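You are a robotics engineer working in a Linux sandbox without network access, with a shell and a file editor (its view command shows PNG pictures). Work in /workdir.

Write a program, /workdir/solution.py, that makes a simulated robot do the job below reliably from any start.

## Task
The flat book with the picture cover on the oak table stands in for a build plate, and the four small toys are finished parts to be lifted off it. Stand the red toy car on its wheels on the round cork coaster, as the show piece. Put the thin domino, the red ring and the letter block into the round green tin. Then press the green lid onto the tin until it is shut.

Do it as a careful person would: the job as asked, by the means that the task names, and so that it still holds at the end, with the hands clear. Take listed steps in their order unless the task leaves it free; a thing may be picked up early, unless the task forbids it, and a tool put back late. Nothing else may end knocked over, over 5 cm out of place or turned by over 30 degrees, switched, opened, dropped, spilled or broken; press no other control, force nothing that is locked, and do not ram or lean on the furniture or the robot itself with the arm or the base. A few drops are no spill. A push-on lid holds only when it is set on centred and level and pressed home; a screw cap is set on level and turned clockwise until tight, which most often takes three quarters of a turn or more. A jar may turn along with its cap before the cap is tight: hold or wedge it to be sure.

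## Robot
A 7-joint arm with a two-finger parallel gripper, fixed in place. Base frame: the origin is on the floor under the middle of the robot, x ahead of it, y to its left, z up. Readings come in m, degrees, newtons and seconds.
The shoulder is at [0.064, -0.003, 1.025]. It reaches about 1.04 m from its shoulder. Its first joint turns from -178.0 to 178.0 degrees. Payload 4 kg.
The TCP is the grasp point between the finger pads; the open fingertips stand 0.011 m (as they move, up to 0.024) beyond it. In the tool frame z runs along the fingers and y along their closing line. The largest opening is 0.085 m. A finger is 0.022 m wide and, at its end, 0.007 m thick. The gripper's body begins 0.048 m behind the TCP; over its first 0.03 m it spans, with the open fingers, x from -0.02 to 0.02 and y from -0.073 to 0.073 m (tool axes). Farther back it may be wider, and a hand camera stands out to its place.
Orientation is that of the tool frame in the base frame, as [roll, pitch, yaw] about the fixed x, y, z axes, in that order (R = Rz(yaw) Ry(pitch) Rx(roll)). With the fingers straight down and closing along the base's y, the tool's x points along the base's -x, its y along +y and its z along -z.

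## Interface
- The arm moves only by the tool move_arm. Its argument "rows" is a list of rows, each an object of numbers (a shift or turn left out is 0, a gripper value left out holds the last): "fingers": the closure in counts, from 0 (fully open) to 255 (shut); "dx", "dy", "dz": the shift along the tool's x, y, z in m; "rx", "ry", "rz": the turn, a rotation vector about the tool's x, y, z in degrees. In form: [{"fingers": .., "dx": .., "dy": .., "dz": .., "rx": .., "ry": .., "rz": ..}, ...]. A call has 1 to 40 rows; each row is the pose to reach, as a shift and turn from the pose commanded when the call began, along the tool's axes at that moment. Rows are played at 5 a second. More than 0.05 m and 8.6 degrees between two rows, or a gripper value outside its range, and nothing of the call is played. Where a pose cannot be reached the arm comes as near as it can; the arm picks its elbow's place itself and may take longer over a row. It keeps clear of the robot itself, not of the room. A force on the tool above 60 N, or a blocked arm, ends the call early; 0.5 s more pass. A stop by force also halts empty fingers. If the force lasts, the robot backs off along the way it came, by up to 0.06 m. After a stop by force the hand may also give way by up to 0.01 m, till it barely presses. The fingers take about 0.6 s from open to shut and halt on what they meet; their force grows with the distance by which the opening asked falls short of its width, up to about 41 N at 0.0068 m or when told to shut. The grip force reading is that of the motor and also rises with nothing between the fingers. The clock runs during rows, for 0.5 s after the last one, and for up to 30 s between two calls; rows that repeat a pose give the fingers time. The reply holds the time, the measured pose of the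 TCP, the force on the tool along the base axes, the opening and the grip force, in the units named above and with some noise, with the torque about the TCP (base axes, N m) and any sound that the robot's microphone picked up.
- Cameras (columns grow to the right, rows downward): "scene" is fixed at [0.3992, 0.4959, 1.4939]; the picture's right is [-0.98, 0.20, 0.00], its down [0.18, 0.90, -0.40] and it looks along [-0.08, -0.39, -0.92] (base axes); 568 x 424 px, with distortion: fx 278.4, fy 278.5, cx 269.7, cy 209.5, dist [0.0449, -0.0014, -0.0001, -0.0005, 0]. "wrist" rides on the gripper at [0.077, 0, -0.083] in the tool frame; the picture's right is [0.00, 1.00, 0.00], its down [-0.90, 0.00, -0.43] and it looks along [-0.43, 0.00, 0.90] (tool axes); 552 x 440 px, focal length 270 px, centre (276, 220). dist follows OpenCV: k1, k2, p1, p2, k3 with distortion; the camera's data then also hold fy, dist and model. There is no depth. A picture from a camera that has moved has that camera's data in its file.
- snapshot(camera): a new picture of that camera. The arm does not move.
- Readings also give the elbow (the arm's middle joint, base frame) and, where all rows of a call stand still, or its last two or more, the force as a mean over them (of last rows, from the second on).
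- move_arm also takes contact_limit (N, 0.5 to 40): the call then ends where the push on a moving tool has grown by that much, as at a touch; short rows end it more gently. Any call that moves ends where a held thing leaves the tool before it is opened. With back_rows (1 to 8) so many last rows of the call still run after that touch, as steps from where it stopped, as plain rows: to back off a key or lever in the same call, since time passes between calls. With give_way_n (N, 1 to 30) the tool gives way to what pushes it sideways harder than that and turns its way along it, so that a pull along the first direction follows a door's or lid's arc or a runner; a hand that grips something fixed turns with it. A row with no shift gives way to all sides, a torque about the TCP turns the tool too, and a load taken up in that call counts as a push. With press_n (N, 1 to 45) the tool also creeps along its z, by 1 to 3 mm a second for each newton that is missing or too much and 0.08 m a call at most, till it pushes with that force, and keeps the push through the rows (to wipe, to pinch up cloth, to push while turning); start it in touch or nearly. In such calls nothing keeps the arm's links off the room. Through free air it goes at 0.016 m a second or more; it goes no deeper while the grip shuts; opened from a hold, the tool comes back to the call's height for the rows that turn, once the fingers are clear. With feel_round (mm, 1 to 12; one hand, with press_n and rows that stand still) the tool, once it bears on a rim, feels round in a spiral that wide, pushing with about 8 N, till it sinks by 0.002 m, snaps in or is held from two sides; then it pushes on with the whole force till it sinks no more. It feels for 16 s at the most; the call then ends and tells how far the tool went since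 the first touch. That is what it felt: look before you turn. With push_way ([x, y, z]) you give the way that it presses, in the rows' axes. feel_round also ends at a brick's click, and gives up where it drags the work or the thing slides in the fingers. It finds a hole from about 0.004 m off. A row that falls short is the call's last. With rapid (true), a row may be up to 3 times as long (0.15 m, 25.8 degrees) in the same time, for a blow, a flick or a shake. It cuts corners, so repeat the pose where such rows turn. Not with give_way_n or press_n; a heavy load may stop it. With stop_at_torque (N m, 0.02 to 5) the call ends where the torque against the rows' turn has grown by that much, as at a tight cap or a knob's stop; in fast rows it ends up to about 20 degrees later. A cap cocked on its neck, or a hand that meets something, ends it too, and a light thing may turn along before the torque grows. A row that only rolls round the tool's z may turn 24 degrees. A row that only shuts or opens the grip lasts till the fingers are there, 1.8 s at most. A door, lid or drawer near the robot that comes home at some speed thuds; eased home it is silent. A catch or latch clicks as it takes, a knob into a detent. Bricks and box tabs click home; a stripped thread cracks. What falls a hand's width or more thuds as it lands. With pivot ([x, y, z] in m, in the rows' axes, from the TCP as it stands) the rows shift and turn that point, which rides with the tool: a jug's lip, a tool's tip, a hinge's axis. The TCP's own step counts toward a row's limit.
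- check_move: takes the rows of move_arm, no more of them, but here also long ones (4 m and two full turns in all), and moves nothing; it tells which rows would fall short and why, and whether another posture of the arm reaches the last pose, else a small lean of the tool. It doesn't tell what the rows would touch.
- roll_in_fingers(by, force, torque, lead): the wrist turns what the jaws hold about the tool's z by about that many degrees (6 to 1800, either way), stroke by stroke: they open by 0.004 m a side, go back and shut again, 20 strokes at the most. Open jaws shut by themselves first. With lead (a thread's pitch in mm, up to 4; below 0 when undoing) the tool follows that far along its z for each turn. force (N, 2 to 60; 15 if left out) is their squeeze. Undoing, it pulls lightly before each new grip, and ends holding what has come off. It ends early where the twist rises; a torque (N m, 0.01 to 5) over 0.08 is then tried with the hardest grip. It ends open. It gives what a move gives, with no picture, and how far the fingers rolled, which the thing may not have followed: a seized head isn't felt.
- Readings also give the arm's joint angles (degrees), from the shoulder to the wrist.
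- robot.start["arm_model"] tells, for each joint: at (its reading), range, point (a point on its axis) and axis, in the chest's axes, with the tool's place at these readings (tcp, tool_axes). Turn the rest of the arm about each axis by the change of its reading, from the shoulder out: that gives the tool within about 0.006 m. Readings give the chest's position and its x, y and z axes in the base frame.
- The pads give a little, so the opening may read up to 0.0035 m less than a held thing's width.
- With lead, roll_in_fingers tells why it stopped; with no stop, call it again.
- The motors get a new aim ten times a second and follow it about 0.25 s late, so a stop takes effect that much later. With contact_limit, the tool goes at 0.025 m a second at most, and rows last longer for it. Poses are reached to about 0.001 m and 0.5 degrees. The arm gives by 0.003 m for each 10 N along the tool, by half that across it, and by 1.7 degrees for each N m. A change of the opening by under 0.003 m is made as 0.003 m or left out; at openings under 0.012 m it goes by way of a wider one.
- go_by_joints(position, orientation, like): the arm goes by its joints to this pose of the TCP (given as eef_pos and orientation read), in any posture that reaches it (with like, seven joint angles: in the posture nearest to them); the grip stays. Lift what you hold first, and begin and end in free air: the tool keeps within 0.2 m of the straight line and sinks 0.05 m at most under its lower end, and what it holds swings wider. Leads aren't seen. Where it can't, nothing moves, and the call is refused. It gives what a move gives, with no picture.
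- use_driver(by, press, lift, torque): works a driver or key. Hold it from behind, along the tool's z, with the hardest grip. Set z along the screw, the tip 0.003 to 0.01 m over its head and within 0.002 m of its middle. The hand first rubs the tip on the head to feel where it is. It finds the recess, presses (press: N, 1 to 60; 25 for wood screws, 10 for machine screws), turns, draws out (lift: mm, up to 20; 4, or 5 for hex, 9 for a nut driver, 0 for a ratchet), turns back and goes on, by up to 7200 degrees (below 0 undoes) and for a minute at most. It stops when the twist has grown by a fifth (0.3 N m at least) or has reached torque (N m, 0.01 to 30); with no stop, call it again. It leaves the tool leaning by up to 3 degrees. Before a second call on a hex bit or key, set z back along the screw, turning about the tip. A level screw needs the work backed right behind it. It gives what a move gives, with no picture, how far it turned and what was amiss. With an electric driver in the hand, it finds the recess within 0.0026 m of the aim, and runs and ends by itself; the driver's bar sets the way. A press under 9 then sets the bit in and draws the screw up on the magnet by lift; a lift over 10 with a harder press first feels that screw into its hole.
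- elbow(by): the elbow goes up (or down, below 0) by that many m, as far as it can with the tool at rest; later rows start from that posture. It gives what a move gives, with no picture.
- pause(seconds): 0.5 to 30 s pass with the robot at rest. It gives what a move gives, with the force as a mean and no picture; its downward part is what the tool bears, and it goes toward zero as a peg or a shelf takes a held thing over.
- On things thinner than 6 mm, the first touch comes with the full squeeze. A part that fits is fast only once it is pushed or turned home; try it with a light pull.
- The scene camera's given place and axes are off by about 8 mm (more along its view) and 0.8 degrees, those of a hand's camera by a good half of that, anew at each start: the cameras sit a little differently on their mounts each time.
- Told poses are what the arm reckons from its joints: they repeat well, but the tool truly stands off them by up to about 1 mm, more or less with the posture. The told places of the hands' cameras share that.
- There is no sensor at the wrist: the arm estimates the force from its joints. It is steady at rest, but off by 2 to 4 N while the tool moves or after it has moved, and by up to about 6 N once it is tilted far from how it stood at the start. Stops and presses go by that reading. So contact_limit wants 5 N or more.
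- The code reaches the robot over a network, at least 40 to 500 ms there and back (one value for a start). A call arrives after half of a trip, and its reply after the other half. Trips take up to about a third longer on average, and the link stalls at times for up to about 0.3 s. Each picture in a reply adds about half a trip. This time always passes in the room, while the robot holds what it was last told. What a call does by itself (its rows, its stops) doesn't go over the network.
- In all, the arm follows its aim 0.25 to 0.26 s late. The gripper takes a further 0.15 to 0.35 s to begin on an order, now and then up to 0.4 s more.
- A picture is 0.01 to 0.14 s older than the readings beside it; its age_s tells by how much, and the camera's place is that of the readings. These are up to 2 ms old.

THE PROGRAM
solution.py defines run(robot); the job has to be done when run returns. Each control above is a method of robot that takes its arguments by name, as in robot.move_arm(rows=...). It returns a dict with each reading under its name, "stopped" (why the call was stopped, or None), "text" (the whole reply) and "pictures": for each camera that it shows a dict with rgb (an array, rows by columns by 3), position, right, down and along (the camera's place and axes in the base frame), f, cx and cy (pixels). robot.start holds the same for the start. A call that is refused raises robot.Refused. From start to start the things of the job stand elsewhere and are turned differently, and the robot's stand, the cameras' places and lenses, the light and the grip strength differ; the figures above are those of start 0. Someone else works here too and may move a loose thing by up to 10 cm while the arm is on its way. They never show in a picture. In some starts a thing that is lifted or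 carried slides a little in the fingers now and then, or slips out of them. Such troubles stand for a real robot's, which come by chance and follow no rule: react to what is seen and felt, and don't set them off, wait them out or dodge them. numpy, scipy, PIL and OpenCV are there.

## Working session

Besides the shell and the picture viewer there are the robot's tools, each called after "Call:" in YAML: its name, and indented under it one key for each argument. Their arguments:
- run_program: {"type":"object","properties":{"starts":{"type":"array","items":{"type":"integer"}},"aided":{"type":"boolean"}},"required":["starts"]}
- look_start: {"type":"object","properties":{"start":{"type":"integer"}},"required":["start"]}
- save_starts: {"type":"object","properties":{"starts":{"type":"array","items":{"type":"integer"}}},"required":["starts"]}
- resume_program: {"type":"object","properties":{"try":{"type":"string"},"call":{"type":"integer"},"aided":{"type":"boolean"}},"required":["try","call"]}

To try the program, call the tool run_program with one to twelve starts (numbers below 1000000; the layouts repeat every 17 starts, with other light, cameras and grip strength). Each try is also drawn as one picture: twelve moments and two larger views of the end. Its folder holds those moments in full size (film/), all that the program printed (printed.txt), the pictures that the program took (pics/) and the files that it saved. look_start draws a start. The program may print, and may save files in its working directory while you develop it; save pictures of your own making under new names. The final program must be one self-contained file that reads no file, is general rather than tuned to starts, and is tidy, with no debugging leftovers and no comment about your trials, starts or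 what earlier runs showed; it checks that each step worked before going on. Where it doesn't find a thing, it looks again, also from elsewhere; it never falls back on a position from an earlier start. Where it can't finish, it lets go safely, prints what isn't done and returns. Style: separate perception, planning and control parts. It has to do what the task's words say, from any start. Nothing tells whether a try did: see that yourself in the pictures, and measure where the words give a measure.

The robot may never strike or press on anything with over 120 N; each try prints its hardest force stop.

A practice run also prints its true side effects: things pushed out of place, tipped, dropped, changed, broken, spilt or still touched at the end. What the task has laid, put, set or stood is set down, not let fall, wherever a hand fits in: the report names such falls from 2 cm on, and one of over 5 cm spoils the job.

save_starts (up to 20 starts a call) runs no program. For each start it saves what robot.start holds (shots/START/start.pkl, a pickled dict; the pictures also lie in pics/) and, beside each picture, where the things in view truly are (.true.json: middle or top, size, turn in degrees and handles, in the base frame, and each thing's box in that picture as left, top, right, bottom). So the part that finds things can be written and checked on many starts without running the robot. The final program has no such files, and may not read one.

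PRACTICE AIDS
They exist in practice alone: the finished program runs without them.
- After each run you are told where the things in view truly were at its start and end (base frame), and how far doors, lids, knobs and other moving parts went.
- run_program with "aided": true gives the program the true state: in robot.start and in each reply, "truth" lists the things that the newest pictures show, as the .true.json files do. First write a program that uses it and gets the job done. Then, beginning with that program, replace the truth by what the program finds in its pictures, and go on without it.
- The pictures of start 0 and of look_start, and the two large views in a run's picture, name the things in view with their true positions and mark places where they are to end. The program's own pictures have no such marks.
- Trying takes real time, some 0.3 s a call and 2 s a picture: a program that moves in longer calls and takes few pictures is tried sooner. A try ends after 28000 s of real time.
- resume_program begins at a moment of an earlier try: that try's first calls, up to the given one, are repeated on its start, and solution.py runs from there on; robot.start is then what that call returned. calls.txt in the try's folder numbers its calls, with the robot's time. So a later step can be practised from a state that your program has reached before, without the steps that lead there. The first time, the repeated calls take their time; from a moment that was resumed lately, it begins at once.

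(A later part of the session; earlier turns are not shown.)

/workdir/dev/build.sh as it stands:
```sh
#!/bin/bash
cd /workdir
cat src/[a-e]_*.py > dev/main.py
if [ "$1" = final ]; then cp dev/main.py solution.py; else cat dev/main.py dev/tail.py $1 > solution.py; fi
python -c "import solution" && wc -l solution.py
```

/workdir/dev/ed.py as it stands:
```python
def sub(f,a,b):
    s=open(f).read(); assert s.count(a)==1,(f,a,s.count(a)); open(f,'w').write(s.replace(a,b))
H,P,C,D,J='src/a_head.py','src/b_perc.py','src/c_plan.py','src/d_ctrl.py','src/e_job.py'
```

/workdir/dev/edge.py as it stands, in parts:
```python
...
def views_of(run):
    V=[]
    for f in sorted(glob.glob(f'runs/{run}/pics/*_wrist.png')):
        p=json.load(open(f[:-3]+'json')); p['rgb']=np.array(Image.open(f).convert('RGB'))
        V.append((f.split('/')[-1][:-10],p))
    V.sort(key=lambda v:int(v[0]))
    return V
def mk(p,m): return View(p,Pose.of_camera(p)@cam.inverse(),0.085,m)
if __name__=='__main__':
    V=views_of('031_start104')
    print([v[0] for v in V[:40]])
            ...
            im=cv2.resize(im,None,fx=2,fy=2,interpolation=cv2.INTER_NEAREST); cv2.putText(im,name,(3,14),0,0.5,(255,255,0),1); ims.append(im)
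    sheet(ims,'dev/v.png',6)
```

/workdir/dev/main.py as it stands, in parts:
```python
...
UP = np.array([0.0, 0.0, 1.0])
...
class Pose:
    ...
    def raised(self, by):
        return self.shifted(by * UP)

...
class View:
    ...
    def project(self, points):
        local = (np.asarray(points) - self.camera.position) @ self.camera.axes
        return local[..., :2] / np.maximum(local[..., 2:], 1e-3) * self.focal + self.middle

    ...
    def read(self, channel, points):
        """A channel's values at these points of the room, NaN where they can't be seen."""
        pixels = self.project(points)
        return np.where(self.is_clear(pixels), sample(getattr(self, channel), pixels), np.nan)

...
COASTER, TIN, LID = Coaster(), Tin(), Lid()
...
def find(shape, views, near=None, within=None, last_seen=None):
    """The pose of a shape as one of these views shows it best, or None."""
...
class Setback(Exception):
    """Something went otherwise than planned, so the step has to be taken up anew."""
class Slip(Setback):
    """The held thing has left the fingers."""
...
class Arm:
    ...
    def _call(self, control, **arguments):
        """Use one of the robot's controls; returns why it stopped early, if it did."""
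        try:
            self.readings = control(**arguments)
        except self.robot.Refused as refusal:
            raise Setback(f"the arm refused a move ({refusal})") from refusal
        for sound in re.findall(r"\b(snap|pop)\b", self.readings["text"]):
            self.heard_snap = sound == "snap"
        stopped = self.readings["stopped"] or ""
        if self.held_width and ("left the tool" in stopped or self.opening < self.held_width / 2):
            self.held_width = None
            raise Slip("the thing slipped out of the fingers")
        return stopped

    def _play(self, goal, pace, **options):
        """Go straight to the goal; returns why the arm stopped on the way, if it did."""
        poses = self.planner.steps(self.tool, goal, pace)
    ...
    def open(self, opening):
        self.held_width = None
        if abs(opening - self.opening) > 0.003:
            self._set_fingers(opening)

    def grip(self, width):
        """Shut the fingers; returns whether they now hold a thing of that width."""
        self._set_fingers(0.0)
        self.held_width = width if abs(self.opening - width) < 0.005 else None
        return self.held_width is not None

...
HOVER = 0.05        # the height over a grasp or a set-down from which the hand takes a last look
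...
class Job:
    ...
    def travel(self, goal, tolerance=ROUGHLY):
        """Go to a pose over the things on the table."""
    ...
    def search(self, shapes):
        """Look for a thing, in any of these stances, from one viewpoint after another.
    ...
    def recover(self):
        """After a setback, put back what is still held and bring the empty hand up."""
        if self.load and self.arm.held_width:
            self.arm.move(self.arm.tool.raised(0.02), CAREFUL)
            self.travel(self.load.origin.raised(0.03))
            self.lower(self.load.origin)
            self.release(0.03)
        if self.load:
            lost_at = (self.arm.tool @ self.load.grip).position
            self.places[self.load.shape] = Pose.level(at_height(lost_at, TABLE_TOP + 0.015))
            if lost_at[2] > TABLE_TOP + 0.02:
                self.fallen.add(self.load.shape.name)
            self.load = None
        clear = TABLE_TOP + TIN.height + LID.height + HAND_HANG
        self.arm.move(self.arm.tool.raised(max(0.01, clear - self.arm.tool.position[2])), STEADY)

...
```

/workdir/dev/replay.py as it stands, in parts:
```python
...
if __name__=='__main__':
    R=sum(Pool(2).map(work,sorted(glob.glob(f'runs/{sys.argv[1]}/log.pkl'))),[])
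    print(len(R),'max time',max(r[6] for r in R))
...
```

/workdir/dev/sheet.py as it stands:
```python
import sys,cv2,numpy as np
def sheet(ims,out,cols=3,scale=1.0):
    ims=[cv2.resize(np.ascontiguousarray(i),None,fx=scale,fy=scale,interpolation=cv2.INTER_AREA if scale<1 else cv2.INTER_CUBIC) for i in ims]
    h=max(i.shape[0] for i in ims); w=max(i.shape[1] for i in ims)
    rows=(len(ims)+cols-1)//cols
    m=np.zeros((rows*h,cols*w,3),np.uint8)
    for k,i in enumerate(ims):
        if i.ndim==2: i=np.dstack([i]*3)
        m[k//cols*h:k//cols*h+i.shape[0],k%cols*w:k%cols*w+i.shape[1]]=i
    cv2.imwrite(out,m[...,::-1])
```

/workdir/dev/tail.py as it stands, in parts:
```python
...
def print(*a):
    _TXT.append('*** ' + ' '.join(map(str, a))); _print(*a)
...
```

```bash
cd /workdir && python - <<'E'
import glob,re,sys
import numpy as np
from collections import defaultdict
def W(s): return float(re.search(r' w=([\d.]+)',s).group(1))
R=defaultdict(list)
for f in sorted(glob.glob('runs/*/log.txt')):
    if int(f[5:8])<12: continue
    L=[l for l in open(f).read().split('\n') if ' p=[' in l]
    for i,l in enumerate(L[:-1]):
        m=re.search(r'pick:(\w+)(>take_hold:\w+)? n2',l)
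        if m and W(l)>0.01 and W(L[i-1])-W(l)>0.008 and 'straddle' in L[i-1]:
            ws=[]
            for k in range(i+1,len(L)):
                if 'release' in L[k] or 'recover' in L[k] or W(L[k])<0.005 or 'take_hold' in L[k] or W(L[k])>W(l)+0.008: break
                ws.append((round(1000*(W(L[k])-W(l)),1),L[k].split()[1][-22:]))
            if ws: R[m.group(1)].append((f[5:-8],W(l),max(ws,key=lambda w:abs(w[0]))))
for n,rows in R.items():
    print(n,len(rows),[r for r in rows if abs(r[2][0])>0.7])
E
```

```text
block 59 []
domino 76 []
lid 68 [('020_start12', 0.02, (0.9, 'shut_tin>press_lid')), ('022_start38', 0.0213, (-1.0, 'ut_tin>seat_lid>travel')), ('023_start57', 0.0213, (-0.8, 'ut_tin>seat_lid>travel'))]
car 75 [('032_start112', 0.036, (-2.1, 'stand_car>pick:car')), ('034_start121', 0.036, (-2.0, 'stand_car>pick:car'))]
ring 61 [('025_start55', 0.0592, (-4.5, 'stow:ring>lower')), ('025_start58', 0.0578, (-1.0, 'ng>approach:tin>travel')), ('032_start110', 0.0572, (-11.2, 'ng>approach:tin>travel'))]
```

```bash
cd /workdir && python - <<'E'
import sys
sys.path.insert(0,'dev')
from ed import *
sub(D,'''            raise Slip("the thing slipped out of the fingers")
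''','''            raise Slip("the thing slipped out of the fingers")
        if self.held_width and abs(self.opening - self.held_width) > 0.0015:
            self.held_width = self.opening
            raise Setback("the thing has shifted in the fingers")
''')
sub(D,"self.held_width = width if abs(self.opening - width) < 0.005 else None","self.held_width = self.opening if abs(self.opening - width) < 0.005 else None")
sub(J,"self.travel(self.load.origin.raised(0.03))","self.travel(self.load.origin.raised(HOVER))")
from load import *
from PIL import Image
ims=[]
for run in ('031_start104','031_start105'):
    fs=sorted(glob.glob(f'runs/{run}/pics/*_wrist.png'))
    for f in fs[13:17]:
        im=np.array(Image.open(f).convert('RGB')); cv2.putText(im,f[5:],(5,16),0,0.5,(255,255,0),1); ims.append(im)
sheet(ims,'dev/v.png',4)
E
grep -n 'Slip' src/*.py
```

```text
src/d_ctrl.py:16:class Slip(Setback):
src/d_ctrl.py:61:            raise Slip("the thing slipped out of the fingers")
```

View /workdir/dev/v.png

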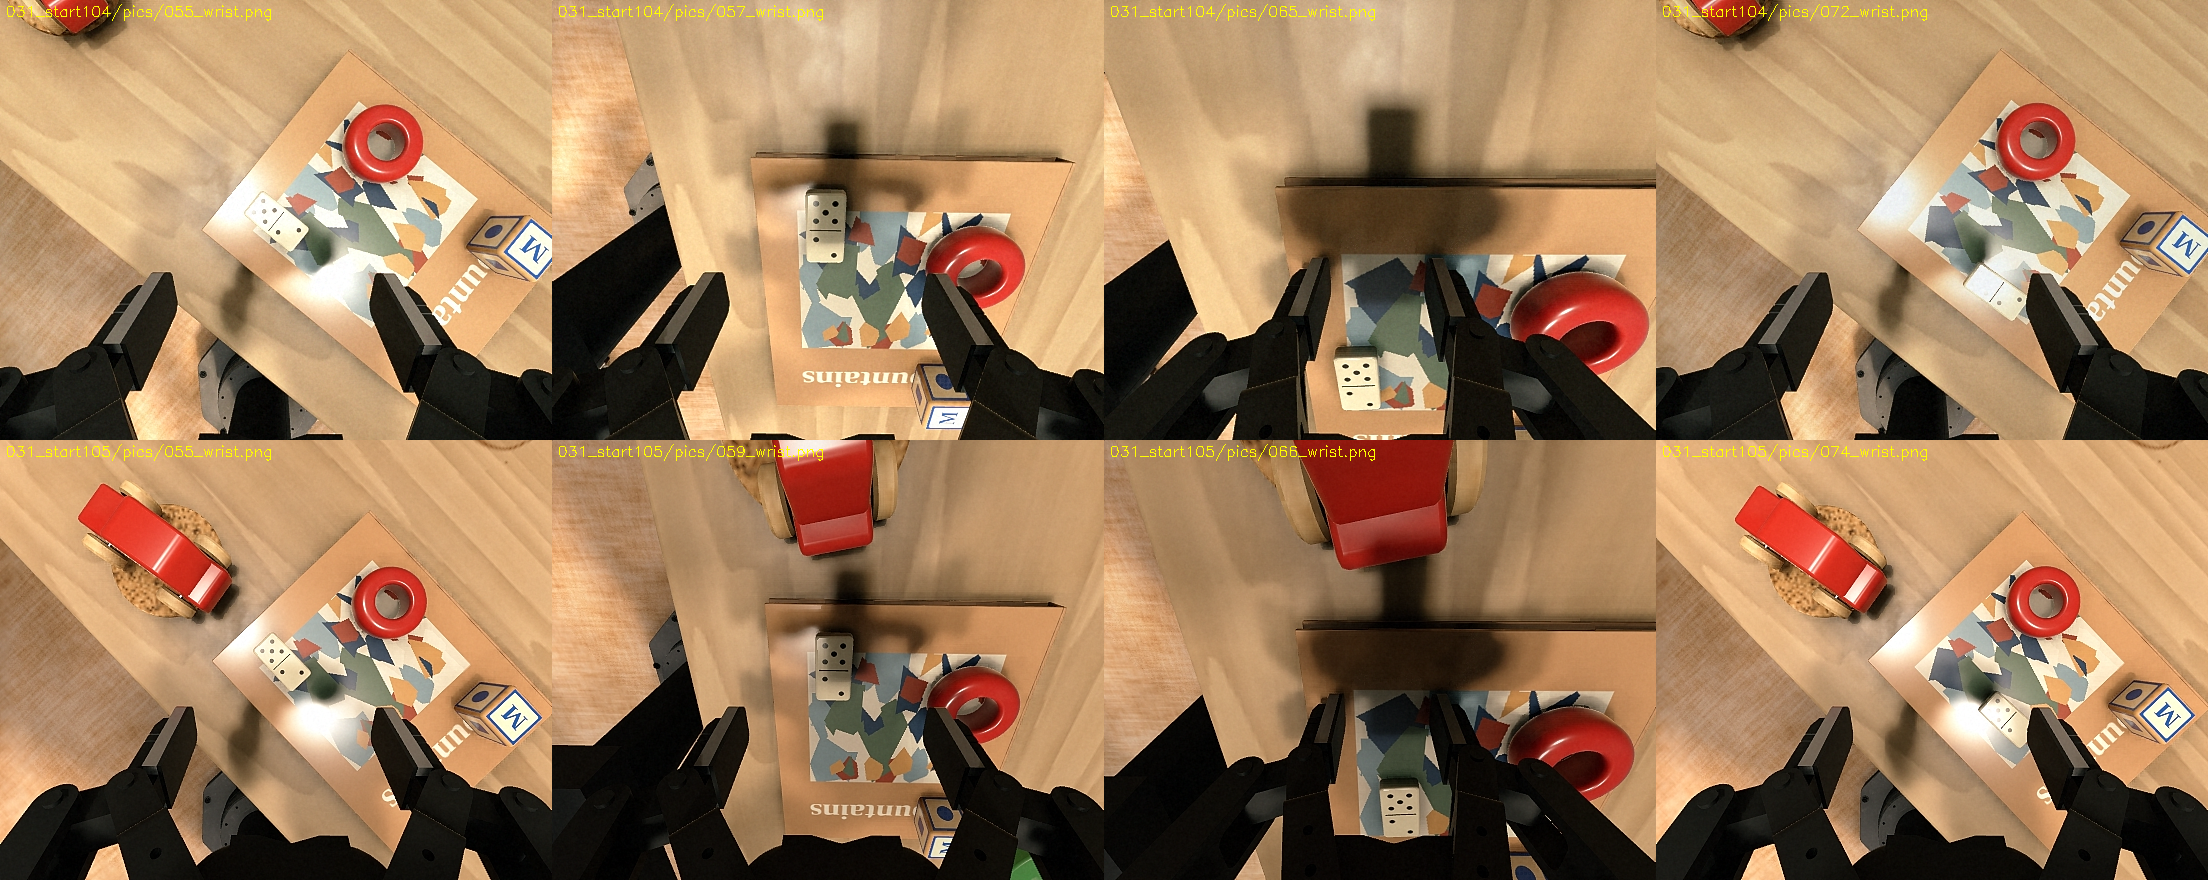

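```bash
cd /workdir && python - <<'E'
import sys
sys.path.insert(0,'dev')
from ed import *
sub(D,'''class Slip(Setback):
    """The held thing has left the fingers."""


''','')
sub(D,'raise Slip("the thing','raise Setback("the thing')
E
sed -i 's/raise Slip(/raise Setback(/' dev/drop.py; dev/build.sh final; awk 'length>100' solution.py; python -m pyflakes solution.py 2>/dev/null; cp solution.py dev/final_v2.py
```

```text
1547 solution.py
```

Call:
run_program:
  starts: [126,127,128,129,130,131,132,133,134,135,138,140]
  aided: false

```text
start 126: the program ran to its end; ended at 253 s after 139 calls; force stops 0; side effects: none; picture: runs/035_start126/film.png
truly, at the start (base frame, m): toy car middle [0.38, 0.225, 0.811], turned 90.0 degrees; coaster middle [0.328, 0.5, 0.763], turned -119.0 degrees; red ring middle [0.475, 0.31, 0.786], turned 90.0 degrees; games tin middle [0.438, -0.19, 0.802], turned -170.0 degrees; letter block middle [0.475, 0.19, 0.792], turned 90.0 degrees; domino middle [0.38, 0.335, 0.779], turned 90.0 degrees; rear axle of the toy car middle [0.38, 0.189, 0.791], turned to -0.0 degrees (shut 0.0, open 360.0); front axle of the toy car middle [0.38, 0.261, 0.791], turned to -0.0 degrees (shut 0.0, open 360.0); book middle [0.43, 0.26, 0.767], turned 90.0 degrees; lid middle [0.67, 0.06, 0.777], turned 90.0 degrees; teaspoon middle [0.64, -0.14, 0.767], turned 170.0 degrees
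truly, at the end (base frame, m): toy car middle [0.329, 0.499, 0.802], turned 107.0 degrees; coaster middle [0.328, 0.5, 0.763], turned -119.0 degrees; games tin middle [0.439, -0.191, 0.802], turned -170.0 degrees; book middle [0.43, 0.26, 0.767], turned 90.0 degrees; lid middle [0.439, -0.191, 0.848], turned 58.0 degrees; teaspoon middle [0.64, -0.14, 0.767], turned 170.0 degrees
truly, parts that move: rear axle of the toy car turns from 0 (shut) to 360 (open) degrees: -0 at the start, -1 to -0 on the way, -1 at the end; front axle of the toy car turns from 0 (shut) to 360 (open) degrees: -0 at the start, -0.6 to 0.2 on the way, -0.6 at the end; kettle lid turns from 0 (shut) to 82 (open) degrees: -0 at the start, -0 to -0 on the way, -0 at the end; remote power key slides from 0 (shut) to 2 (open) mm: -0 at the start, -0 to -0 on the way, -0 at the end; remote louder key slides from 0 (shut) to 2 (open) mm: -0 at the start, -0 to -0 on the way, -0 at the end; remote channel key slides from 0 (shut) to 2 (open) mm: -0 at the start, -0 to -0 on the way, -0 at the end; right table drawer slides from 0 (shut) to 330 (open) mm: 0 at the start, 0 to 0 on the way, 0 at the end; left table drawer slides from 0 (shut) to 330 (open) mm: 0 at the start, 0 to 0 on the way, 0 at the end
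Done: the car stands on the coaster, and the toys are in the shut tin.

start 127: the program ran to its end; ended at 285 s after 144 calls; force stops 0; side effects: none; picture: runs/035_start127/film.png
truly, at the start (base frame, m): toy car middle [0.43, 0.225, 0.811], turned 90.0 degrees; coaster middle [0.535, 0.717, 0.763], turned -177.0 degrees; red ring middle [0.525, 0.31, 0.786], turned 90.0 degrees; games tin middle [0.447, -0.143, 0.802], turned -18.0 degrees; letter block middle [0.525, 0.19, 0.792], turned 90.0 degrees; domino middle [0.43, 0.335, 0.779], turned 90.0 degrees; rear axle of the toy car middle [0.43, 0.189, 0.791], turned to -0.0 degrees (shut 0.0, open 360.0); teaspoon middle [0.69, -0.14, 0.767], turned 170.0 degrees; lid middle [0.72, 0.06, 0.777], turned 90.0 degrees; front axle of the toy car middle [0.43, 0.261, 0.791], turned to -0.0 degrees (shut 0.0, open 360.0); book middle [0.48, 0.26, 0.767], turned 90.0 degrees; right table drawer middle [0.51, -0.1, 0.65], slid to 0.0 (shut 0.0, open 0.33); mug middle [0.7, -0.26, 0.807], turned -120.0 degrees
truly, at the end (base frame, m): toy car middle [0.535, 0.717, 0.802], turned 63.0 degrees; coaster middle [0.535, 0.717, 0.763], turned -177.0 degrees; games tin middle [0.448, -0.143, 0.802], turned -18.0 degrees; book middle [0.48, 0.26, 0.767], turned 90.0 degrees; lid middle [0.448, -0.143, 0.848], turned 65.0 degrees; teaspoon middle [0.69, -0.14, 0.767], turned 170.0 degrees
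truly, parts that move: rear axle of the toy car turns from 0 (shut) to 360 (open) degrees: -0 at the start, -0 to 2.5 on the way, 0.8 at the end; front axle of the toy car turns from 0 (shut) to 360 (open) degrees: -0 at the start, -0 to 1.4 on the way, 0.3 at the end; right table drawer slides from 0 (shut) to 330 (open) mm: 0 at the start, 0 to 0 on the way, 0 at the end; remote power key slides from 0 (shut) to 2 (open) mm: -0 at the start, -0 to -0 on the way, -0 at the end; remote louder key slides from 0 (shut) to 2 (open) mm: -0 at the start, -0 to -0 on the way, -0 at the end; left table drawer slides from 0 (shut) to 330 (open) mm: 0 at the start, 0 to 0 on the way, 0 at the end; remote channel key slides from 0 (shut) to 2 (open) mm: -0 at the start, -0 to -0 on the way, -0 at the end; remote mute key slides from 0 (shut) to 2 (open) mm: -0 at the start, -0 to -0 on the way, -0 at the end
Done: the car stands on the coaster, and the toys are in the shut tin.

start 128: the program ran to its end; ended at 336 s after 180 calls; force stops 0; side effects: none; picture: runs/035_start128/film.png
truly, at the start (base frame, m): toy car middle [0.43, 0.225, 0.811], turned 90.0 degrees; coaster middle [0.549, 0.539, 0.763], turned -168.0 degrees; red ring middle [0.525, 0.31, 0.786], turned 90.0 degrees; games tin middle [0.424, -0.117, 0.802], turned -120.0 degrees; letter block middle [0.525, 0.19, 0.792], turned 90.0 degrees; domino middle [0.43, 0.335, 0.779], turned 90.0 degrees; front axle of the toy car middle [0.43, 0.261, 0.791], turned to -0.0 degrees (shut 0.0, open 360.0); rear axle of the toy car middle [0.43, 0.189, 0.791], turned to -0.0 degrees (shut 0.0, open 360.0); book middle [0.48, 0.26, 0.767], turned 90.0 degrees
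truly, at the end (base frame, m): toy car middle [0.549, 0.54, 0.802], turned 79.0 degrees; coaster middle [0.549, 0.539, 0.763], turned -168.0 degrees; games tin middle [0.425, -0.117, 0.802], turned -120.0 degrees; book middle [0.48, 0.26, 0.767], turned 90.0 degrees; lid middle [0.425, -0.117, 0.848], turned 67.0 degrees; teaspoon middle [0.69, -0.14, 0.767], turned 170.0 degrees
truly, parts that move: front axle of the toy car turns from 0 (shut) to 360 (open) degrees: -0 at the start, -0 to 9.2 on the way, 9.2 at the end; rear axle of the toy car turns from 0 (shut) to 360 (open) degrees: -0 at the start, -0 to 9.1 on the way, 8.9 at the end; remote power key slides from 0 (shut) to 2 (open) mm: -0 at the start, -0 to -0 on the way, -0 at the end; remote louder key slides from 0 (shut) to 2 (open) mm: -0 at the start, -0 to -0 on the way, -0 at the end; right table drawer slides from 0 (shut) to 330 (open) mm: 0 at the start, 0 to 0 on the way, 0 at the end; remote channel key slides from 0 (shut) to 2 (open) mm: -0 at the start, -0 to -0 on the way, -0 at the end; remote quieter key slides from 0 (shut) to 2 (open) mm: -0 at the start, -0 to -0 on the way, -0 at the end; remote mute key slides from 0 (shut) to 2 (open) mm: -0 at the start, -0 to -0 on the way, -0 at the end
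Setback: the thing slipped out of the fingers.
Setback: the thing slipped out of the fingers.
Done: the car stands on the coaster, and the toys are in the shut tin.

start 129: the program ran to its end; ended at 409 s after 204 calls; force stops 0; side effects: none; picture: runs/035_start129/film.png
truly, at the start (base frame, m): toy car middle [0.38, 0.225, 0.811], turned 90.0 degrees; coaster middle [0.461, 0.71, 0.763], turned 156.0 degrees; red ring middle [0.475, 0.31, 0.786], turned 90.0 degrees; games tin middle [0.434, 0.025, 0.802], turned 1.0 degrees; letter block middle [0.475, 0.19, 0.792], turned 90.0 degrees; domino middle [0.38, 0.335, 0.779], turned 90.0 degrees; front axle of the toy car middle [0.38, 0.261, 0.791], turned to -0.0 degrees (shut 0.0, open 360.0); rear axle of the toy car middle [0.38, 0.189, 0.791], turned to -0.0 degrees (shut 0.0, open 360.0); book middle [0.43, 0.26, 0.767], turned 90.0 degrees
truly, at the end (base frame, m): toy car middle [0.46, 0.707, 0.802], turned 73.0 degrees; coaster middle [0.461, 0.71, 0.763], turned 156.0 degrees; games tin middle [0.435, 0.026, 0.802], turned 1.0 degrees; lid middle [0.435, 0.026, 0.848], turned 88.0 degrees; book middle [0.43, 0.26, 0.767], turned 90.0 degrees; teaspoon middle [0.64, -0.14, 0.767], turned 170.0 degrees
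truly, parts that move: front axle of the toy car turns from 0 (shut) to 360 (open) degrees: -0 at the start, -9.3 to -0 on the way, -9.3 at the end; rear axle of the toy car turns from 0 (shut) to 360 (open) degrees: -0 at the start, -7.2 to -0 on the way, -7.2 at the end; kettle lid turns from 0 (shut) to 82 (open) degrees: -0 at the start, -0 to -0 on the way, -0 at the end; remote power key slides from 0 (shut) to 2 (open) mm: -0 at the start, -0 to -0 on the way, -0 at the end; remote louder key slides from 0 (shut) to 2 (open) mm: -0 at the start, -0 to -0 on the way, -0 at the end; remote channel key slides from 0 (shut) to 2 (open) mm: -0 at the start, -0 to -0 on the way, -0 at the end; remote mute key slides from 0 (shut) to 2 (open) mm: -0 at the start, -0 to -0 on the way, -0 at the end; remote quieter key slides from 0 (shut) to 2 (open) mm: -0 at the start, -0 to -0 on the way, -0 at the end
Done: the car stands on the coaster, and the toys are in the shut tin.

start 130: the program ran to its end; ended at 266 s after 143 calls; force stops 0; side effects: none; picture: runs/035_start130/film.png
truly, at the start (base frame, m): toy car middle [0.48, 0.225, 0.811], turned 90.0 degrees; coaster middle [0.507, 0.603, 0.763], turned -169.0 degrees; red ring middle [0.575, 0.31, 0.786], turned 90.0 degrees; games tin middle [0.493, -0.058, 0.802], turned -155.0 degrees; letter block middle [0.575, 0.19, 0.792], turned 90.0 degrees; domino middle [0.48, 0.335, 0.779], turned 90.0 degrees; rear axle of the toy car middle [0.48, 0.189, 0.791], turned to -0.0 degrees (shut 0.0, open 360.0); front axle of the toy car middle [0.48, 0.261, 0.791], turned to -0.0 degrees (shut 0.0, open 360.0)
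truly, at the end (base frame, m): toy car middle [0.507, 0.604, 0.802], turned 85.0 degrees; coaster middle [0.507, 0.603, 0.763], turned -169.0 degrees; games tin middle [0.494, -0.058, 0.802], turned -155.0 degrees; lid middle [0.494, -0.058, 0.848], turned 78.0 degrees; book middle [0.53, 0.26, 0.767], turned 90.0 degrees
truly, parts that move: rear axle of the toy car turns from 0 (shut) to 360 (open) degrees: -0 at the start, -0 to 0.4 on the way, 0.2 at the end; front axle of the toy car turns from 0 (shut) to 360 (open) degrees: -0 at the start, -0 to 1.8 on the way, 1.8 at the end; remote power key slides from 0 (shut) to 2 (open) mm: -0 at the start, -0 to -0 on the way, -0 at the end; right table drawer slides from 0 (shut) to 330 (open) mm: 0 at the start, 0 to 0 on the way, 0 at the end; left table drawer slides from 0 (shut) to 330 (open) mm: 0 at the start, 0 to 0 on the way, 0 at the end; remote louder key slides from 0 (shut) to 2 (open) mm: -0 at the start, -0 to -0 on the way, -0 at the end; remote channel key slides from 0 (shut) to 2 (open) mm: -0 at the start, -0 to -0 on the way, -0 at the end; remote quieter key slides from 0 (shut) to 2 (open) mm: -0 at the start, -0 to -0 on the way, -0 at the end
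Done: the car stands on the coaster, and the toys are in the shut tin.

start 131: the program ran to its end; ended at 290 s after 150 calls; force stops 0; side effects: none; picture: runs/035_start131/film.png
truly, at the start (base frame, m): toy car middle [0.48, 0.275, 0.811], turned 90.0 degrees; coaster middle [0.433, 0.513, 0.763], turned -41.0 degrees; red ring middle [0.575, 0.36, 0.786], turned 90.0 degrees; games tin middle [0.505, -0.072, 0.802], turned -53.0 degrees; letter block middle [0.575, 0.24, 0.792], turned 90.0 degrees; domino middle [0.48, 0.385, 0.779], turned 90.0 degrees; rear axle of the toy car middle [0.48, 0.239, 0.791], turned to -0.0 degrees (shut 0.0, open 360.0); front axle of the toy car middle [0.48, 0.311, 0.791], turned to -0.0 degrees (shut 0.0, open 360.0); book middle [0.53, 0.31, 0.767], turned 90.0 degrees
truly, at the end (base frame, m): toy car middle [0.432, 0.515, 0.802], turned 99.0 degrees; coaster middle [0.433, 0.513, 0.763], turned -42.0 degrees; games tin middle [0.506, -0.072, 0.802], turned -54.0 degrees; lid middle [0.506, -0.072, 0.848], turned 72.0 degrees; book middle [0.53, 0.31, 0.767], turned 90.0 degrees; teaspoon middle [0.74, -0.09, 0.767], turned 170.0 degrees
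truly, parts that move: rear axle of the toy car turns from 0 (shut) to 360 (open) degrees: -0 at the start, -0 to 8.9 on the way, 8.9 at the end; front axle of the toy car turns from 0 (shut) to 360 (open) degrees: -0 at the start, -0 to 9.3 on the way, 9.3 at the end; right table drawer slides from 0 (shut) to 330 (open) mm: 0 at the start, 0 to 0 on the way, 0 at the end; left table drawer slides from 0 (shut) to 330 (open) mm: 0 at the start, 0 to 0 on the way, 0 at the end; remote power key slides from 0 (shut) to 2 (open) mm: -0 at the start, -0 to -0 on the way, -0 at the end; remote louder key slides from 0 (shut) to 2 (open) mm: -0 at the start, -0 to -0 on the way, -0 at the end; remote quieter key slides from 0 (shut) to 2 (open) mm: -0 at the start, -0 to -0 on the way, -0 at the end
Done: the car stands on the coaster, and the toys are in the shut tin.

start 132: the program ran to its end; ended at 323 s after 145 calls; force stops 0; side effects: none; picture: runs/035_start132/film.png
truly, at the start (base frame, m): toy car middle [0.38, 0.225, 0.811], turned 90.0 degrees; coaster middle [0.455, 0.659, 0.763], turned 29.0 degrees; red ring middle [0.475, 0.31, 0.786], turned 90.0 degrees; games tin middle [0.453, 0.018, 0.802], turned 2.0 degrees; letter block middle [0.475, 0.19, 0.792], turned 90.0 degrees; domino middle [0.38, 0.335, 0.779], turned 90.0 degrees; rear axle of the toy car middle [0.38, 0.189, 0.791], turned to -0.0 degrees (shut 0.0, open 360.0); lid middle [0.67, 0.06, 0.777], turned 90.0 degrees; teaspoon middle [0.64, -0.14, 0.767], turned 170.0 degrees; front axle of the toy car middle [0.38, 0.261, 0.791], turned to -0.0 degrees (shut 0.0, open 360.0); book middle [0.43, 0.26, 0.767], turned 90.0 degrees; mug middle [0.65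, -0.26, 0.807], turned -120.0 degrees; right table drawer middle [0.46, -0.1, 0.65], slid to 0.0 (shut 0.0, open 0.33)
truly, at the end (base frame, m): toy car middle [0.455, 0.658, 0.802], turned 79.0 degrees; coaster middle [0.455, 0.659, 0.763], turned 29.0 degrees; games tin middle [0.453, 0.018, 0.802], turned 2.0 degrees; lid middle [0.453, 0.018, 0.848], turned 87.0 degrees; book middle [0.43, 0.26, 0.767], turned 90.0 degrees; teaspoon middle [0.64, -0.14, 0.767], turned 170.0 degrees
truly, parts that move: rear axle of the toy car turns from 0 (shut) to 360 (open) degrees: -0 at the start, -0.4 to 1.3 on the way, 0.9 at the end; front axle of the toy car turns from 0 (shut) to 360 (open) degrees: -0 at the start, -1.9 to -0 on the way, -0.6 at the end; right table drawer slides from 0 (shut) to 330 (open) mm: 0 at the start, 0 to 0 on the way, 0 at the end; kettle lid turns from 0 (shut) to 82 (open) degrees: -0 at the start, -0 to -0 on the way, -0 at the end; remote power key slides from 0 (shut) to 2 (open) mm: -0 at the start, -0 to -0 on the way, -0 at the end; remote louder key slides from 0 (shut) to 2 (open) mm: -0 at the start, -0 to -0 on the way, -0 at the end; remote channel key slides from 0 (shut) to 2 (open) mm: -0 at the start, -0 to -0 on the way, -0 at the end; left table drawer slides from 0 (shut) to 330 (open) mm: 0 at the start, 0 to 0 on the way, 0 at the end
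Done: the car stands on the coaster, and the toys are in the shut tin.

start 133: the program ran to its end; ended at 313 s after 176 calls; force stops 0; side effects: none; picture: runs/035_start133/film.png
truly, at the start (base frame, m): toy car middle [0.48, 0.225, 0.811], turned 90.0 degrees; coaster middle [0.562, 0.661, 0.763], turned -102.0 degrees; red ring middle [0.575, 0.31, 0.786], turned 90.0 degrees; games tin middle [0.471, -0.077, 0.802], turned 20.0 degrees; letter block middle [0.575, 0.19, 0.792], turned 90.0 degrees; domino middle [0.48, 0.335, 0.779], turned 90.0 degrees; front axle of the toy car middle [0.48, 0.261, 0.791], turned to -0.0 degrees (shut 0.0, open 360.0); rear axle of the toy car middle [0.48, 0.189, 0.791], turned to -0.0 degrees (shut 0.0, open 360.0)
truly, at the end (base frame, m): toy car middle [0.563, 0.66, 0.802], turned 63.0 degrees; coaster middle [0.562, 0.661, 0.763], turned -102.0 degrees; games tin middle [0.472, -0.077, 0.802], turned 20.0 degrees; lid middle [0.472, -0.077, 0.848], turned 75.0 degrees; book middle [0.53, 0.261, 0.767], turned 90.0 degrees
truly, parts that move: front axle of the toy car turns from 0 (shut) to 360 (open) degrees: -0 at the start, -0 to 10.1 on the way, 10.1 at the end; rear axle of the toy car turns from 0 (shut) to 360 (open) degrees: -0 at the start, -0 to 8.2 on the way, 8.2 at the end; remote power key slides from 0 (shut) to 2 (open) mm: -0 at the start, -0 to -0 on the way, -0 at the end; remote louder key slides from 0 (shut) to 2 (open) mm: -0 at the start, -0 to -0 on the way, -0 at the end; remote quieter key slides from 0 (shut) to 2 (open) mm: -0 at the start, -0 to -0 on the way, -0 at the end; remote channel key slides from 0 (shut) to 2 (open) mm: -0 at the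 start, -0 to -0 on the way, -0 at the end; right table drawer slides from 0 (shut) to 330 (open) mm: 0 at the start, 0 to 0 on the way, 0 at the end; remote mute key slides from 0 (shut) to 2 (open) mm: -0 at the start, -0 to -0 on the way, -0 at the end
Setback: the thing slipped out of the fingers.
Done: the car stands on the coaster, and the toys are in the shut tin.

start 134: the program ran to its end; ended at 270 s after 143 calls; force stops 0; side effects: none; picture: runs/035_start134/film.png
truly, at the start (base frame, m): toy car middle [0.43, 0.275, 0.811], turned 90.0 degrees; coaster middle [0.499, 0.69, 0.763], turned 121.0 degrees; red ring middle [0.525, 0.36, 0.786], turned 90.0 degrees; games tin middle [0.427, -0.013, 0.802], turned 4.0 degrees; letter block middle [0.525, 0.24, 0.792], turned 90.0 degrees; domino middle [0.43, 0.385, 0.779], turned 90.0 degrees; front axle of the toy car middle [0.43, 0.311, 0.791], turned to -0.0 degrees (shut 0.0, open 360.0); rear axle of the toy car middle [0.43, 0.239, 0.791], turned to -0.0 degrees (shut 0.0, open 360.0); book middle [0.48, 0.31, 0.767], turned 90.0 degrees
truly, at the end (base frame, m): toy car middle [0.5, 0.69, 0.802], turned 71.0 degrees; coaster middle [0.499, 0.69, 0.763], turned 121.0 degrees; games tin middle [0.428, -0.013, 0.802], turned 4.0 degrees; lid middle [0.428, -0.013, 0.848], turned 79.0 degrees; book middle [0.48, 0.31, 0.767], turned 90.0 degrees; teaspoon middle [0.69, -0.09, 0.767], turned 170.0 degrees
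truly, parts that move: front axle of the toy car turns from 0 (shut) to 360 (open) degrees: -0 at the start, -0 to 3.3 on the way, 2.7 at the end; rear axle of the toy car turns from 0 (shut) to 360 (open) degrees: -0 at the start, -2.2 to -0 on the way, -2.2 at the end; kettle lid turns from 0 (shut) to 82 (open) degrees: -0 at the start, -0 to -0 on the way, -0 at the end; remote power key slides from 0 (shut) to 2 (open) mm: -0 at the start, -0 to -0 on the way, -0 at the end; right table drawer slides from 0 (shut) to 330 (open) mm: 0 at the start, 0 to 0 on the way, 0 at the end; left table drawer slides from 0 (shut) to 330 (open) mm: 0 at the start, 0 to 0 on the way, 0 at the end; remote louder key slides from 0 (shut) to 2 (open) mm: -0 at the start, -0 to -0 on the way, -0 at the end; remote channel key slides from 0 (shut) to 2 (open) mm: -0 at the start, -0 to -0 on the way, -0 at the end
Done: the car stands on the coaster, and the toys are in the shut tin.

start 135: the program ran to its end; ended at 304 s after 147 calls; force stops 0; side effects: none; picture: runs/035_start135/film.png
truly, at the start (base frame, m): toy car middle [0.48, 0.275, 0.811], turned 90.0 degrees; coaster middle [0.714, 0.499, 0.763], turned -142.0 degrees; red ring middle [0.575, 0.36, 0.786], turned 90.0 degrees; games tin middle [0.482, -0.152, 0.802], turned -1.0 degrees; letter block middle [0.575, 0.24, 0.792], turned 90.0 degrees; domino middle [0.48, 0.385, 0.779], turned 90.0 degrees; mug middle [0.75, -0.37, 0.807], turned -70.0 degrees; mug middle [0.75, -0.21, 0.807], turned -120.0 degrees; teaspoon middle [0.74, -0.09, 0.767], turned 170.0 degrees
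truly, at the end (base frame, m): toy car middle [0.716, 0.499, 0.802], turned 52.0 degrees; coaster middle [0.714, 0.499, 0.763], turned -142.0 degrees; games tin middle [0.483, -0.152, 0.802], turned -1.0 degrees; book middle [0.53, 0.31, 0.767], turned 90.0 degrees; lid middle [0.483, -0.152, 0.848], turned 61.0 degrees; teaspoon middle [0.74, -0.09, 0.767], turned 170.0 degrees
truly, parts that move: rear axle of the toy car turns from 0 (shut) to 360 (open) degrees: -0 at the start, -0.8 to 9.1 on the way, 9.1 at the end; front axle of the toy car turns from 0 (shut) to 360 (open) degrees: -0 at the start, -0.4 to 13.5 on the way, 13.5 at the end; remote power key slides from 0 (shut) to 2 (open) mm: -0 at the start, -0 to -0 on the way, -0 at the end; remote channel key slides from 0 (shut) to 2 (open) mm: -0 at the start, -0 to -0 on the way, -0 at the end; right table drawer slides from 0 (shut) to 330 (open) mm: 0 at the start, 0 to 0 on the way, 0 at the end; remote louder key slides from 0 (shut) to 2 (open) mm: -0 at the start, -0 to -0 on the way, -0 at the end; remote quieter key slides from 0 (shut) to 2 (open) mm: -0 at the start, -0 to -0 on the way, -0 at the end; remote mute key slides from 0 (shut) to 2 (open) mm: -0 at the start, -0 to -0 on the way, -0 at the end
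Done: the car stands on the coaster, and the toys are in the shut tin.

start 138: the program ran to its end; ended at 260 s after 138 calls; force stops 0; side effects: none; picture: runs/035_start138/film.png
truly, at the start (base frame, m): toy car middle [0.48, 0.225, 0.811], turned 90.0 degrees; coaster middle [0.526, 0.604, 0.763], turned -99.0 degrees; red ring middle [0.575, 0.31, 0.786], turned 90.0 degrees; games tin middle [0.47, -0.155, 0.802], turned -29.0 degrees; letter block middle [0.575, 0.19, 0.792], turned 90.0 degrees; domino middle [0.48, 0.335, 0.779], turned 90.0 degrees; teaspoon middle [0.74, -0.14, 0.767], turned 170.0 degrees; rear axle of the toy car middle [0.48, 0.189, 0.791], turned to -0.0 degrees (shut 0.0, open 360.0); mug middle [0.75, -0.26, 0.807], turned -120.0 degrees; right table drawer middle [0.56, -0.1, 0.65], slid to 0.0 (shut 0.0, open 0.33)
truly, at the end (base frame, m): toy car middle [0.525, 0.603, 0.802], turned 74.0 degrees; coaster middle [0.526, 0.604, 0.763], turned -99.0 degrees; games tin middle [0.47, -0.155, 0.802], turned -29.0 degrees; book middle [0.53, 0.26, 0.767], turned 90.0 degrees; lid middle [0.47, -0.155, 0.848], turned 64.0 degrees
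truly, parts that move: rear axle of the toy car turns from 0 (shut) to 360 (open) degrees: -0 at the start, -1.9 to 0.5 on the way, -1 at the end; right table drawer slides from 0 (shut) to 330 (open) mm: 0 at the start, 0 to 0 on the way, 0 at the end; front axle of the toy car turns from 0 (shut) to 360 (open) degrees: -0 at the start, -2.3 to 0.3 on the way, -1.4 at the end; remote power key slides from 0 (shut) to 2 (open) mm: -0 at the start, -0 to -0 on the way, -0 at the end; left table drawer slides from 0 (shut) to 330 (open) mm: 0 at the start, 0 to 0 on the way, 0 at the end; remote channel key slides from 0 (shut) to 2 (open) mm: -0 at the start, -0 to -0 on the way, -0 at the end; remote louder key slides from 0 (shut) to 2 (open) mm: -0 at the start, -0 to -0 on the way, -0 at the end; remote quieter key slides from 0 (shut) to 2 (open) mm: -0 at the start, -0 to -0 on the way, -0 at the end
Done: the car stands on the coaster, and the toys are in the shut tin.

start 140: the program ran to its end; ended at 309 s after 145 calls; force stops 0; side effects: none; picture: runs/035_start140/film.png
truly, at the start (base frame, m): toy car middle [0.43, 0.175, 0.811], turned 90.0 degrees; coaster middle [0.369, 0.448, 0.763], turned -171.0 degrees; red ring middle [0.525, 0.26, 0.786], turned 90.0 degrees; games tin middle [0.407, -0.068, 0.802], turned 105.0 degrees; letter block middle [0.525, 0.14, 0.792], turned 90.0 degrees; domino middle [0.43, 0.285, 0.779], turned 90.0 degrees; front axle of the toy car middle [0.43, 0.211, 0.791], turned to -0.0 degrees (shut 0.0, open 360.0); rear axle of the toy car middle [0.43, 0.139, 0.791], turned to -0.0 degrees (shut 0.0, open 360.0); book middle [0.48, 0.21, 0.767], turned 90.0 degrees
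truly, at the end (base frame, m): toy car middle [0.369, 0.448, 0.802], turned 101.0 degrees; coaster middle [0.369, 0.448, 0.763], turned -171.0 degrees; games tin middle [0.407, -0.068, 0.802], turned 105.0 degrees; book middle [0.48, 0.21, 0.767], turned 90.0 degrees; lid middle [0.407, -0.068, 0.848], turned 78.0 degrees
truly, parts that move: front axle of the toy car turns from 0 (shut) to 360 (open) degrees: -0 at the start, -1.7 to 0.3 on the way, -1.7 at the end; rear axle of the toy car turns from 0 (shut) to 360 (open) degrees: -0 at the start, -8.9 to 0.3 on the way, -8.9 at the end; remote power key slides from 0 (shut) to 2 (open) mm: -0 at the start, -0 to -0 on the way, -0 at the end; remote louder key slides from 0 (shut) to 2 (open) mm: -0 at the start, -0 to -0 on the way, -0 at the end; right table drawer slides from 0 (shut) to 330 (open) mm: 0 at the start, 0 to 0 on the way, 0 at the end; left table drawer slides from 0 (shut) to 330 (open) mm: 0 at the start, 0 to 0 on the way, 0 at the end; remote quieter key slides from 0 (shut) to 2 (open) mm: -0 at the start, -0 to -0 on the way, -0 at the end
Done: the car stands on the coaster, and the toys are in the shut tin.
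```

```bash
cd /workdir && cat > dev/intin.py <<'E'
from load import *
from edge import views_of,mk
ims=[]
for d in sorted(glob.glob(f'runs/{sys.argv[1]}')):
    V=views_of(d[5:]); best=None
    for name,p in V[::-1]:
        v=mk(p,np.zeros(6))
        if v.camera.position[2]<0.98 or v.camera.axes[2,2]>-0.95: continue
        t=find(TIN,[v])
        if t is not None and np.linalg.norm(v.project([t.position+0.085*UP])[0]-v.middle)<40: best=v; break
    im=best.rgb[70:370,126:426].copy(); cv2.putText(im,f'{d[9:]} {name}/{V[-1][0]}',(4,14),0,0.5,(255,255,0),1); ims.append(im)
sheet(ims,'dev/v.png',6)
E
python dev/intin.py '035_*'; awk '{printf "%s:%s%s ", $1,$2,substr($4,1,1)}' runs/035_start129/calls.txt | cut -c1-2600; ls runs/035_start129/pics/*.png | wc -l
```

```text
1:6.3g 2:6.5s 3:9.4m 4:9.7s 5:12.4m 6:12.7s 7:18.6m 8:18.9s 9:22.6m 10:22.9s 11:27.2m 12:29.2m 13:34.5g 14:38.5m 15:38.8s 16:50.5m 17:50.8s 18:55.4m 19:56.6m 20:56.9s 21:59.6m 22:60.8m 23:63.6m 24:65.8m 25:66.1s 26:68.1m 27:69.8m 28:71.1m 29:75.8m 30:77.0m 31:77.3s 32:79.5m 33:80.8m 34:81.0s 35:82.8m 36:87.9m 37:89.7m 38:91.3m 39:92.8m 40:94.6m 41:94.9s 42:99.2m 43:99.4s 44:104.0m 45:104.3s 46:108.3m 47:108.6s 48:113.4m 49:113.7s 50:116.6m 51:119.4m 52:122.4m 53:123.6m 54:123.9s 55:126.4m 56:128.2m 57:129.8m 58:133.4m 59:133.7s 60:135.8m 61:136.0s 62:138.2m 63:139.9m 64:141.9m 65:146.1m 66:147.7m 67:149.7m 68:151.5m 69:153.4m 70:154.6m 71:154.9s 72:157.6m 73:159.4m 74:159.7s 75:164.8m 76:165.0s 77:171.4m 78:172.8m 79:173.1s 80:175.6m 81:176.8m 82:179.6m 83:182.9m 84:184.1m 85:184.3s 86:186.5m 87:188.3m 88:190.2m 89:190.4s 90:192.6m 91:194.5m 92:198.8m 93:200.4m 94:202.3m 95:204.3m 96:206.0m 97:207.2m 98:207.5s 99:210.2m 100:212.0m 101:212.3s 102:217.2m 103:217.5s 104:223.7m 105:225.1m 106:225.4s 107:227.8m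 108:230.8m 109:233.8m 110:235.0m 111:235.3s 112:238.8m 113:240.7m 114:242.4m 115:242.7s 116:244.8m 117:245.1s 118:247.2m 119:248.9m 120:250.9m 121:255.0m 122:256.6m 123:258.6m 124:260.5m 125:262.2m 126:263.4m 127:263.7s 128:266.4m 129:268.9m 130:269.2s 131:271.4m 132:272.6m 133:272.9s 134:274.8m 135:276.0m 136:278.8m 137:280.9m 138:281.2s 139:283.8m 140:285.5m 141:287.2m 142:290.8m 143:291.1s 144:293.3m 145:295.3m 146:299.4m 147:301.0m 148:302.9m 149:304.5m 150:307.5m 151:307.7s 152:310.2m 153:310.5s 154:314.5m 155:315.7m 156:316.0s 157:317.9m 158:319.1m 159:321.9m 160:324.1m 161:324.3s 162:326.8m 163:328.6m 164:330.1m 165:333.1m 166:333.4s 167:335.6m 168:337.6m 169:341.4m 170:343.0m 171:344.9m 172:346.7m 173:349.9m 174:350.2s 175:352.2m 176:352.4s 177:355.0m 178:355.2s 179:357.4m 180:357.8s 181:360.1m 182:361.3m 183:364.3m 184:366.4m 185:366.9s 186:369.2m 187:371.0m 188:372.8m 189:376.0m 190:376.2s 191:377.6m 192:379.4m 193:384.0m 194:386.8m 195:389.6m 196:392.1m 197:393.6m 198:395.4m 199:396.8m 200:397.1s 201:401.9m 202:402.2s 203:404.4m 204:408.4m 
52Traceback (most recent call last):
  File "/workdir/dev/intin.py", line 11, in <module>
    im=best.rgb[70:370,126:426].copy(); cv2.putText(im,f'{d[9:]} {name}/{V[-1][0]}',(4,14),0,0.5,(255,255,0),1); ims.append(im)
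       ^^^^^^^^
AttributeError: 'NoneType' object has no attribute 'rgb'
```

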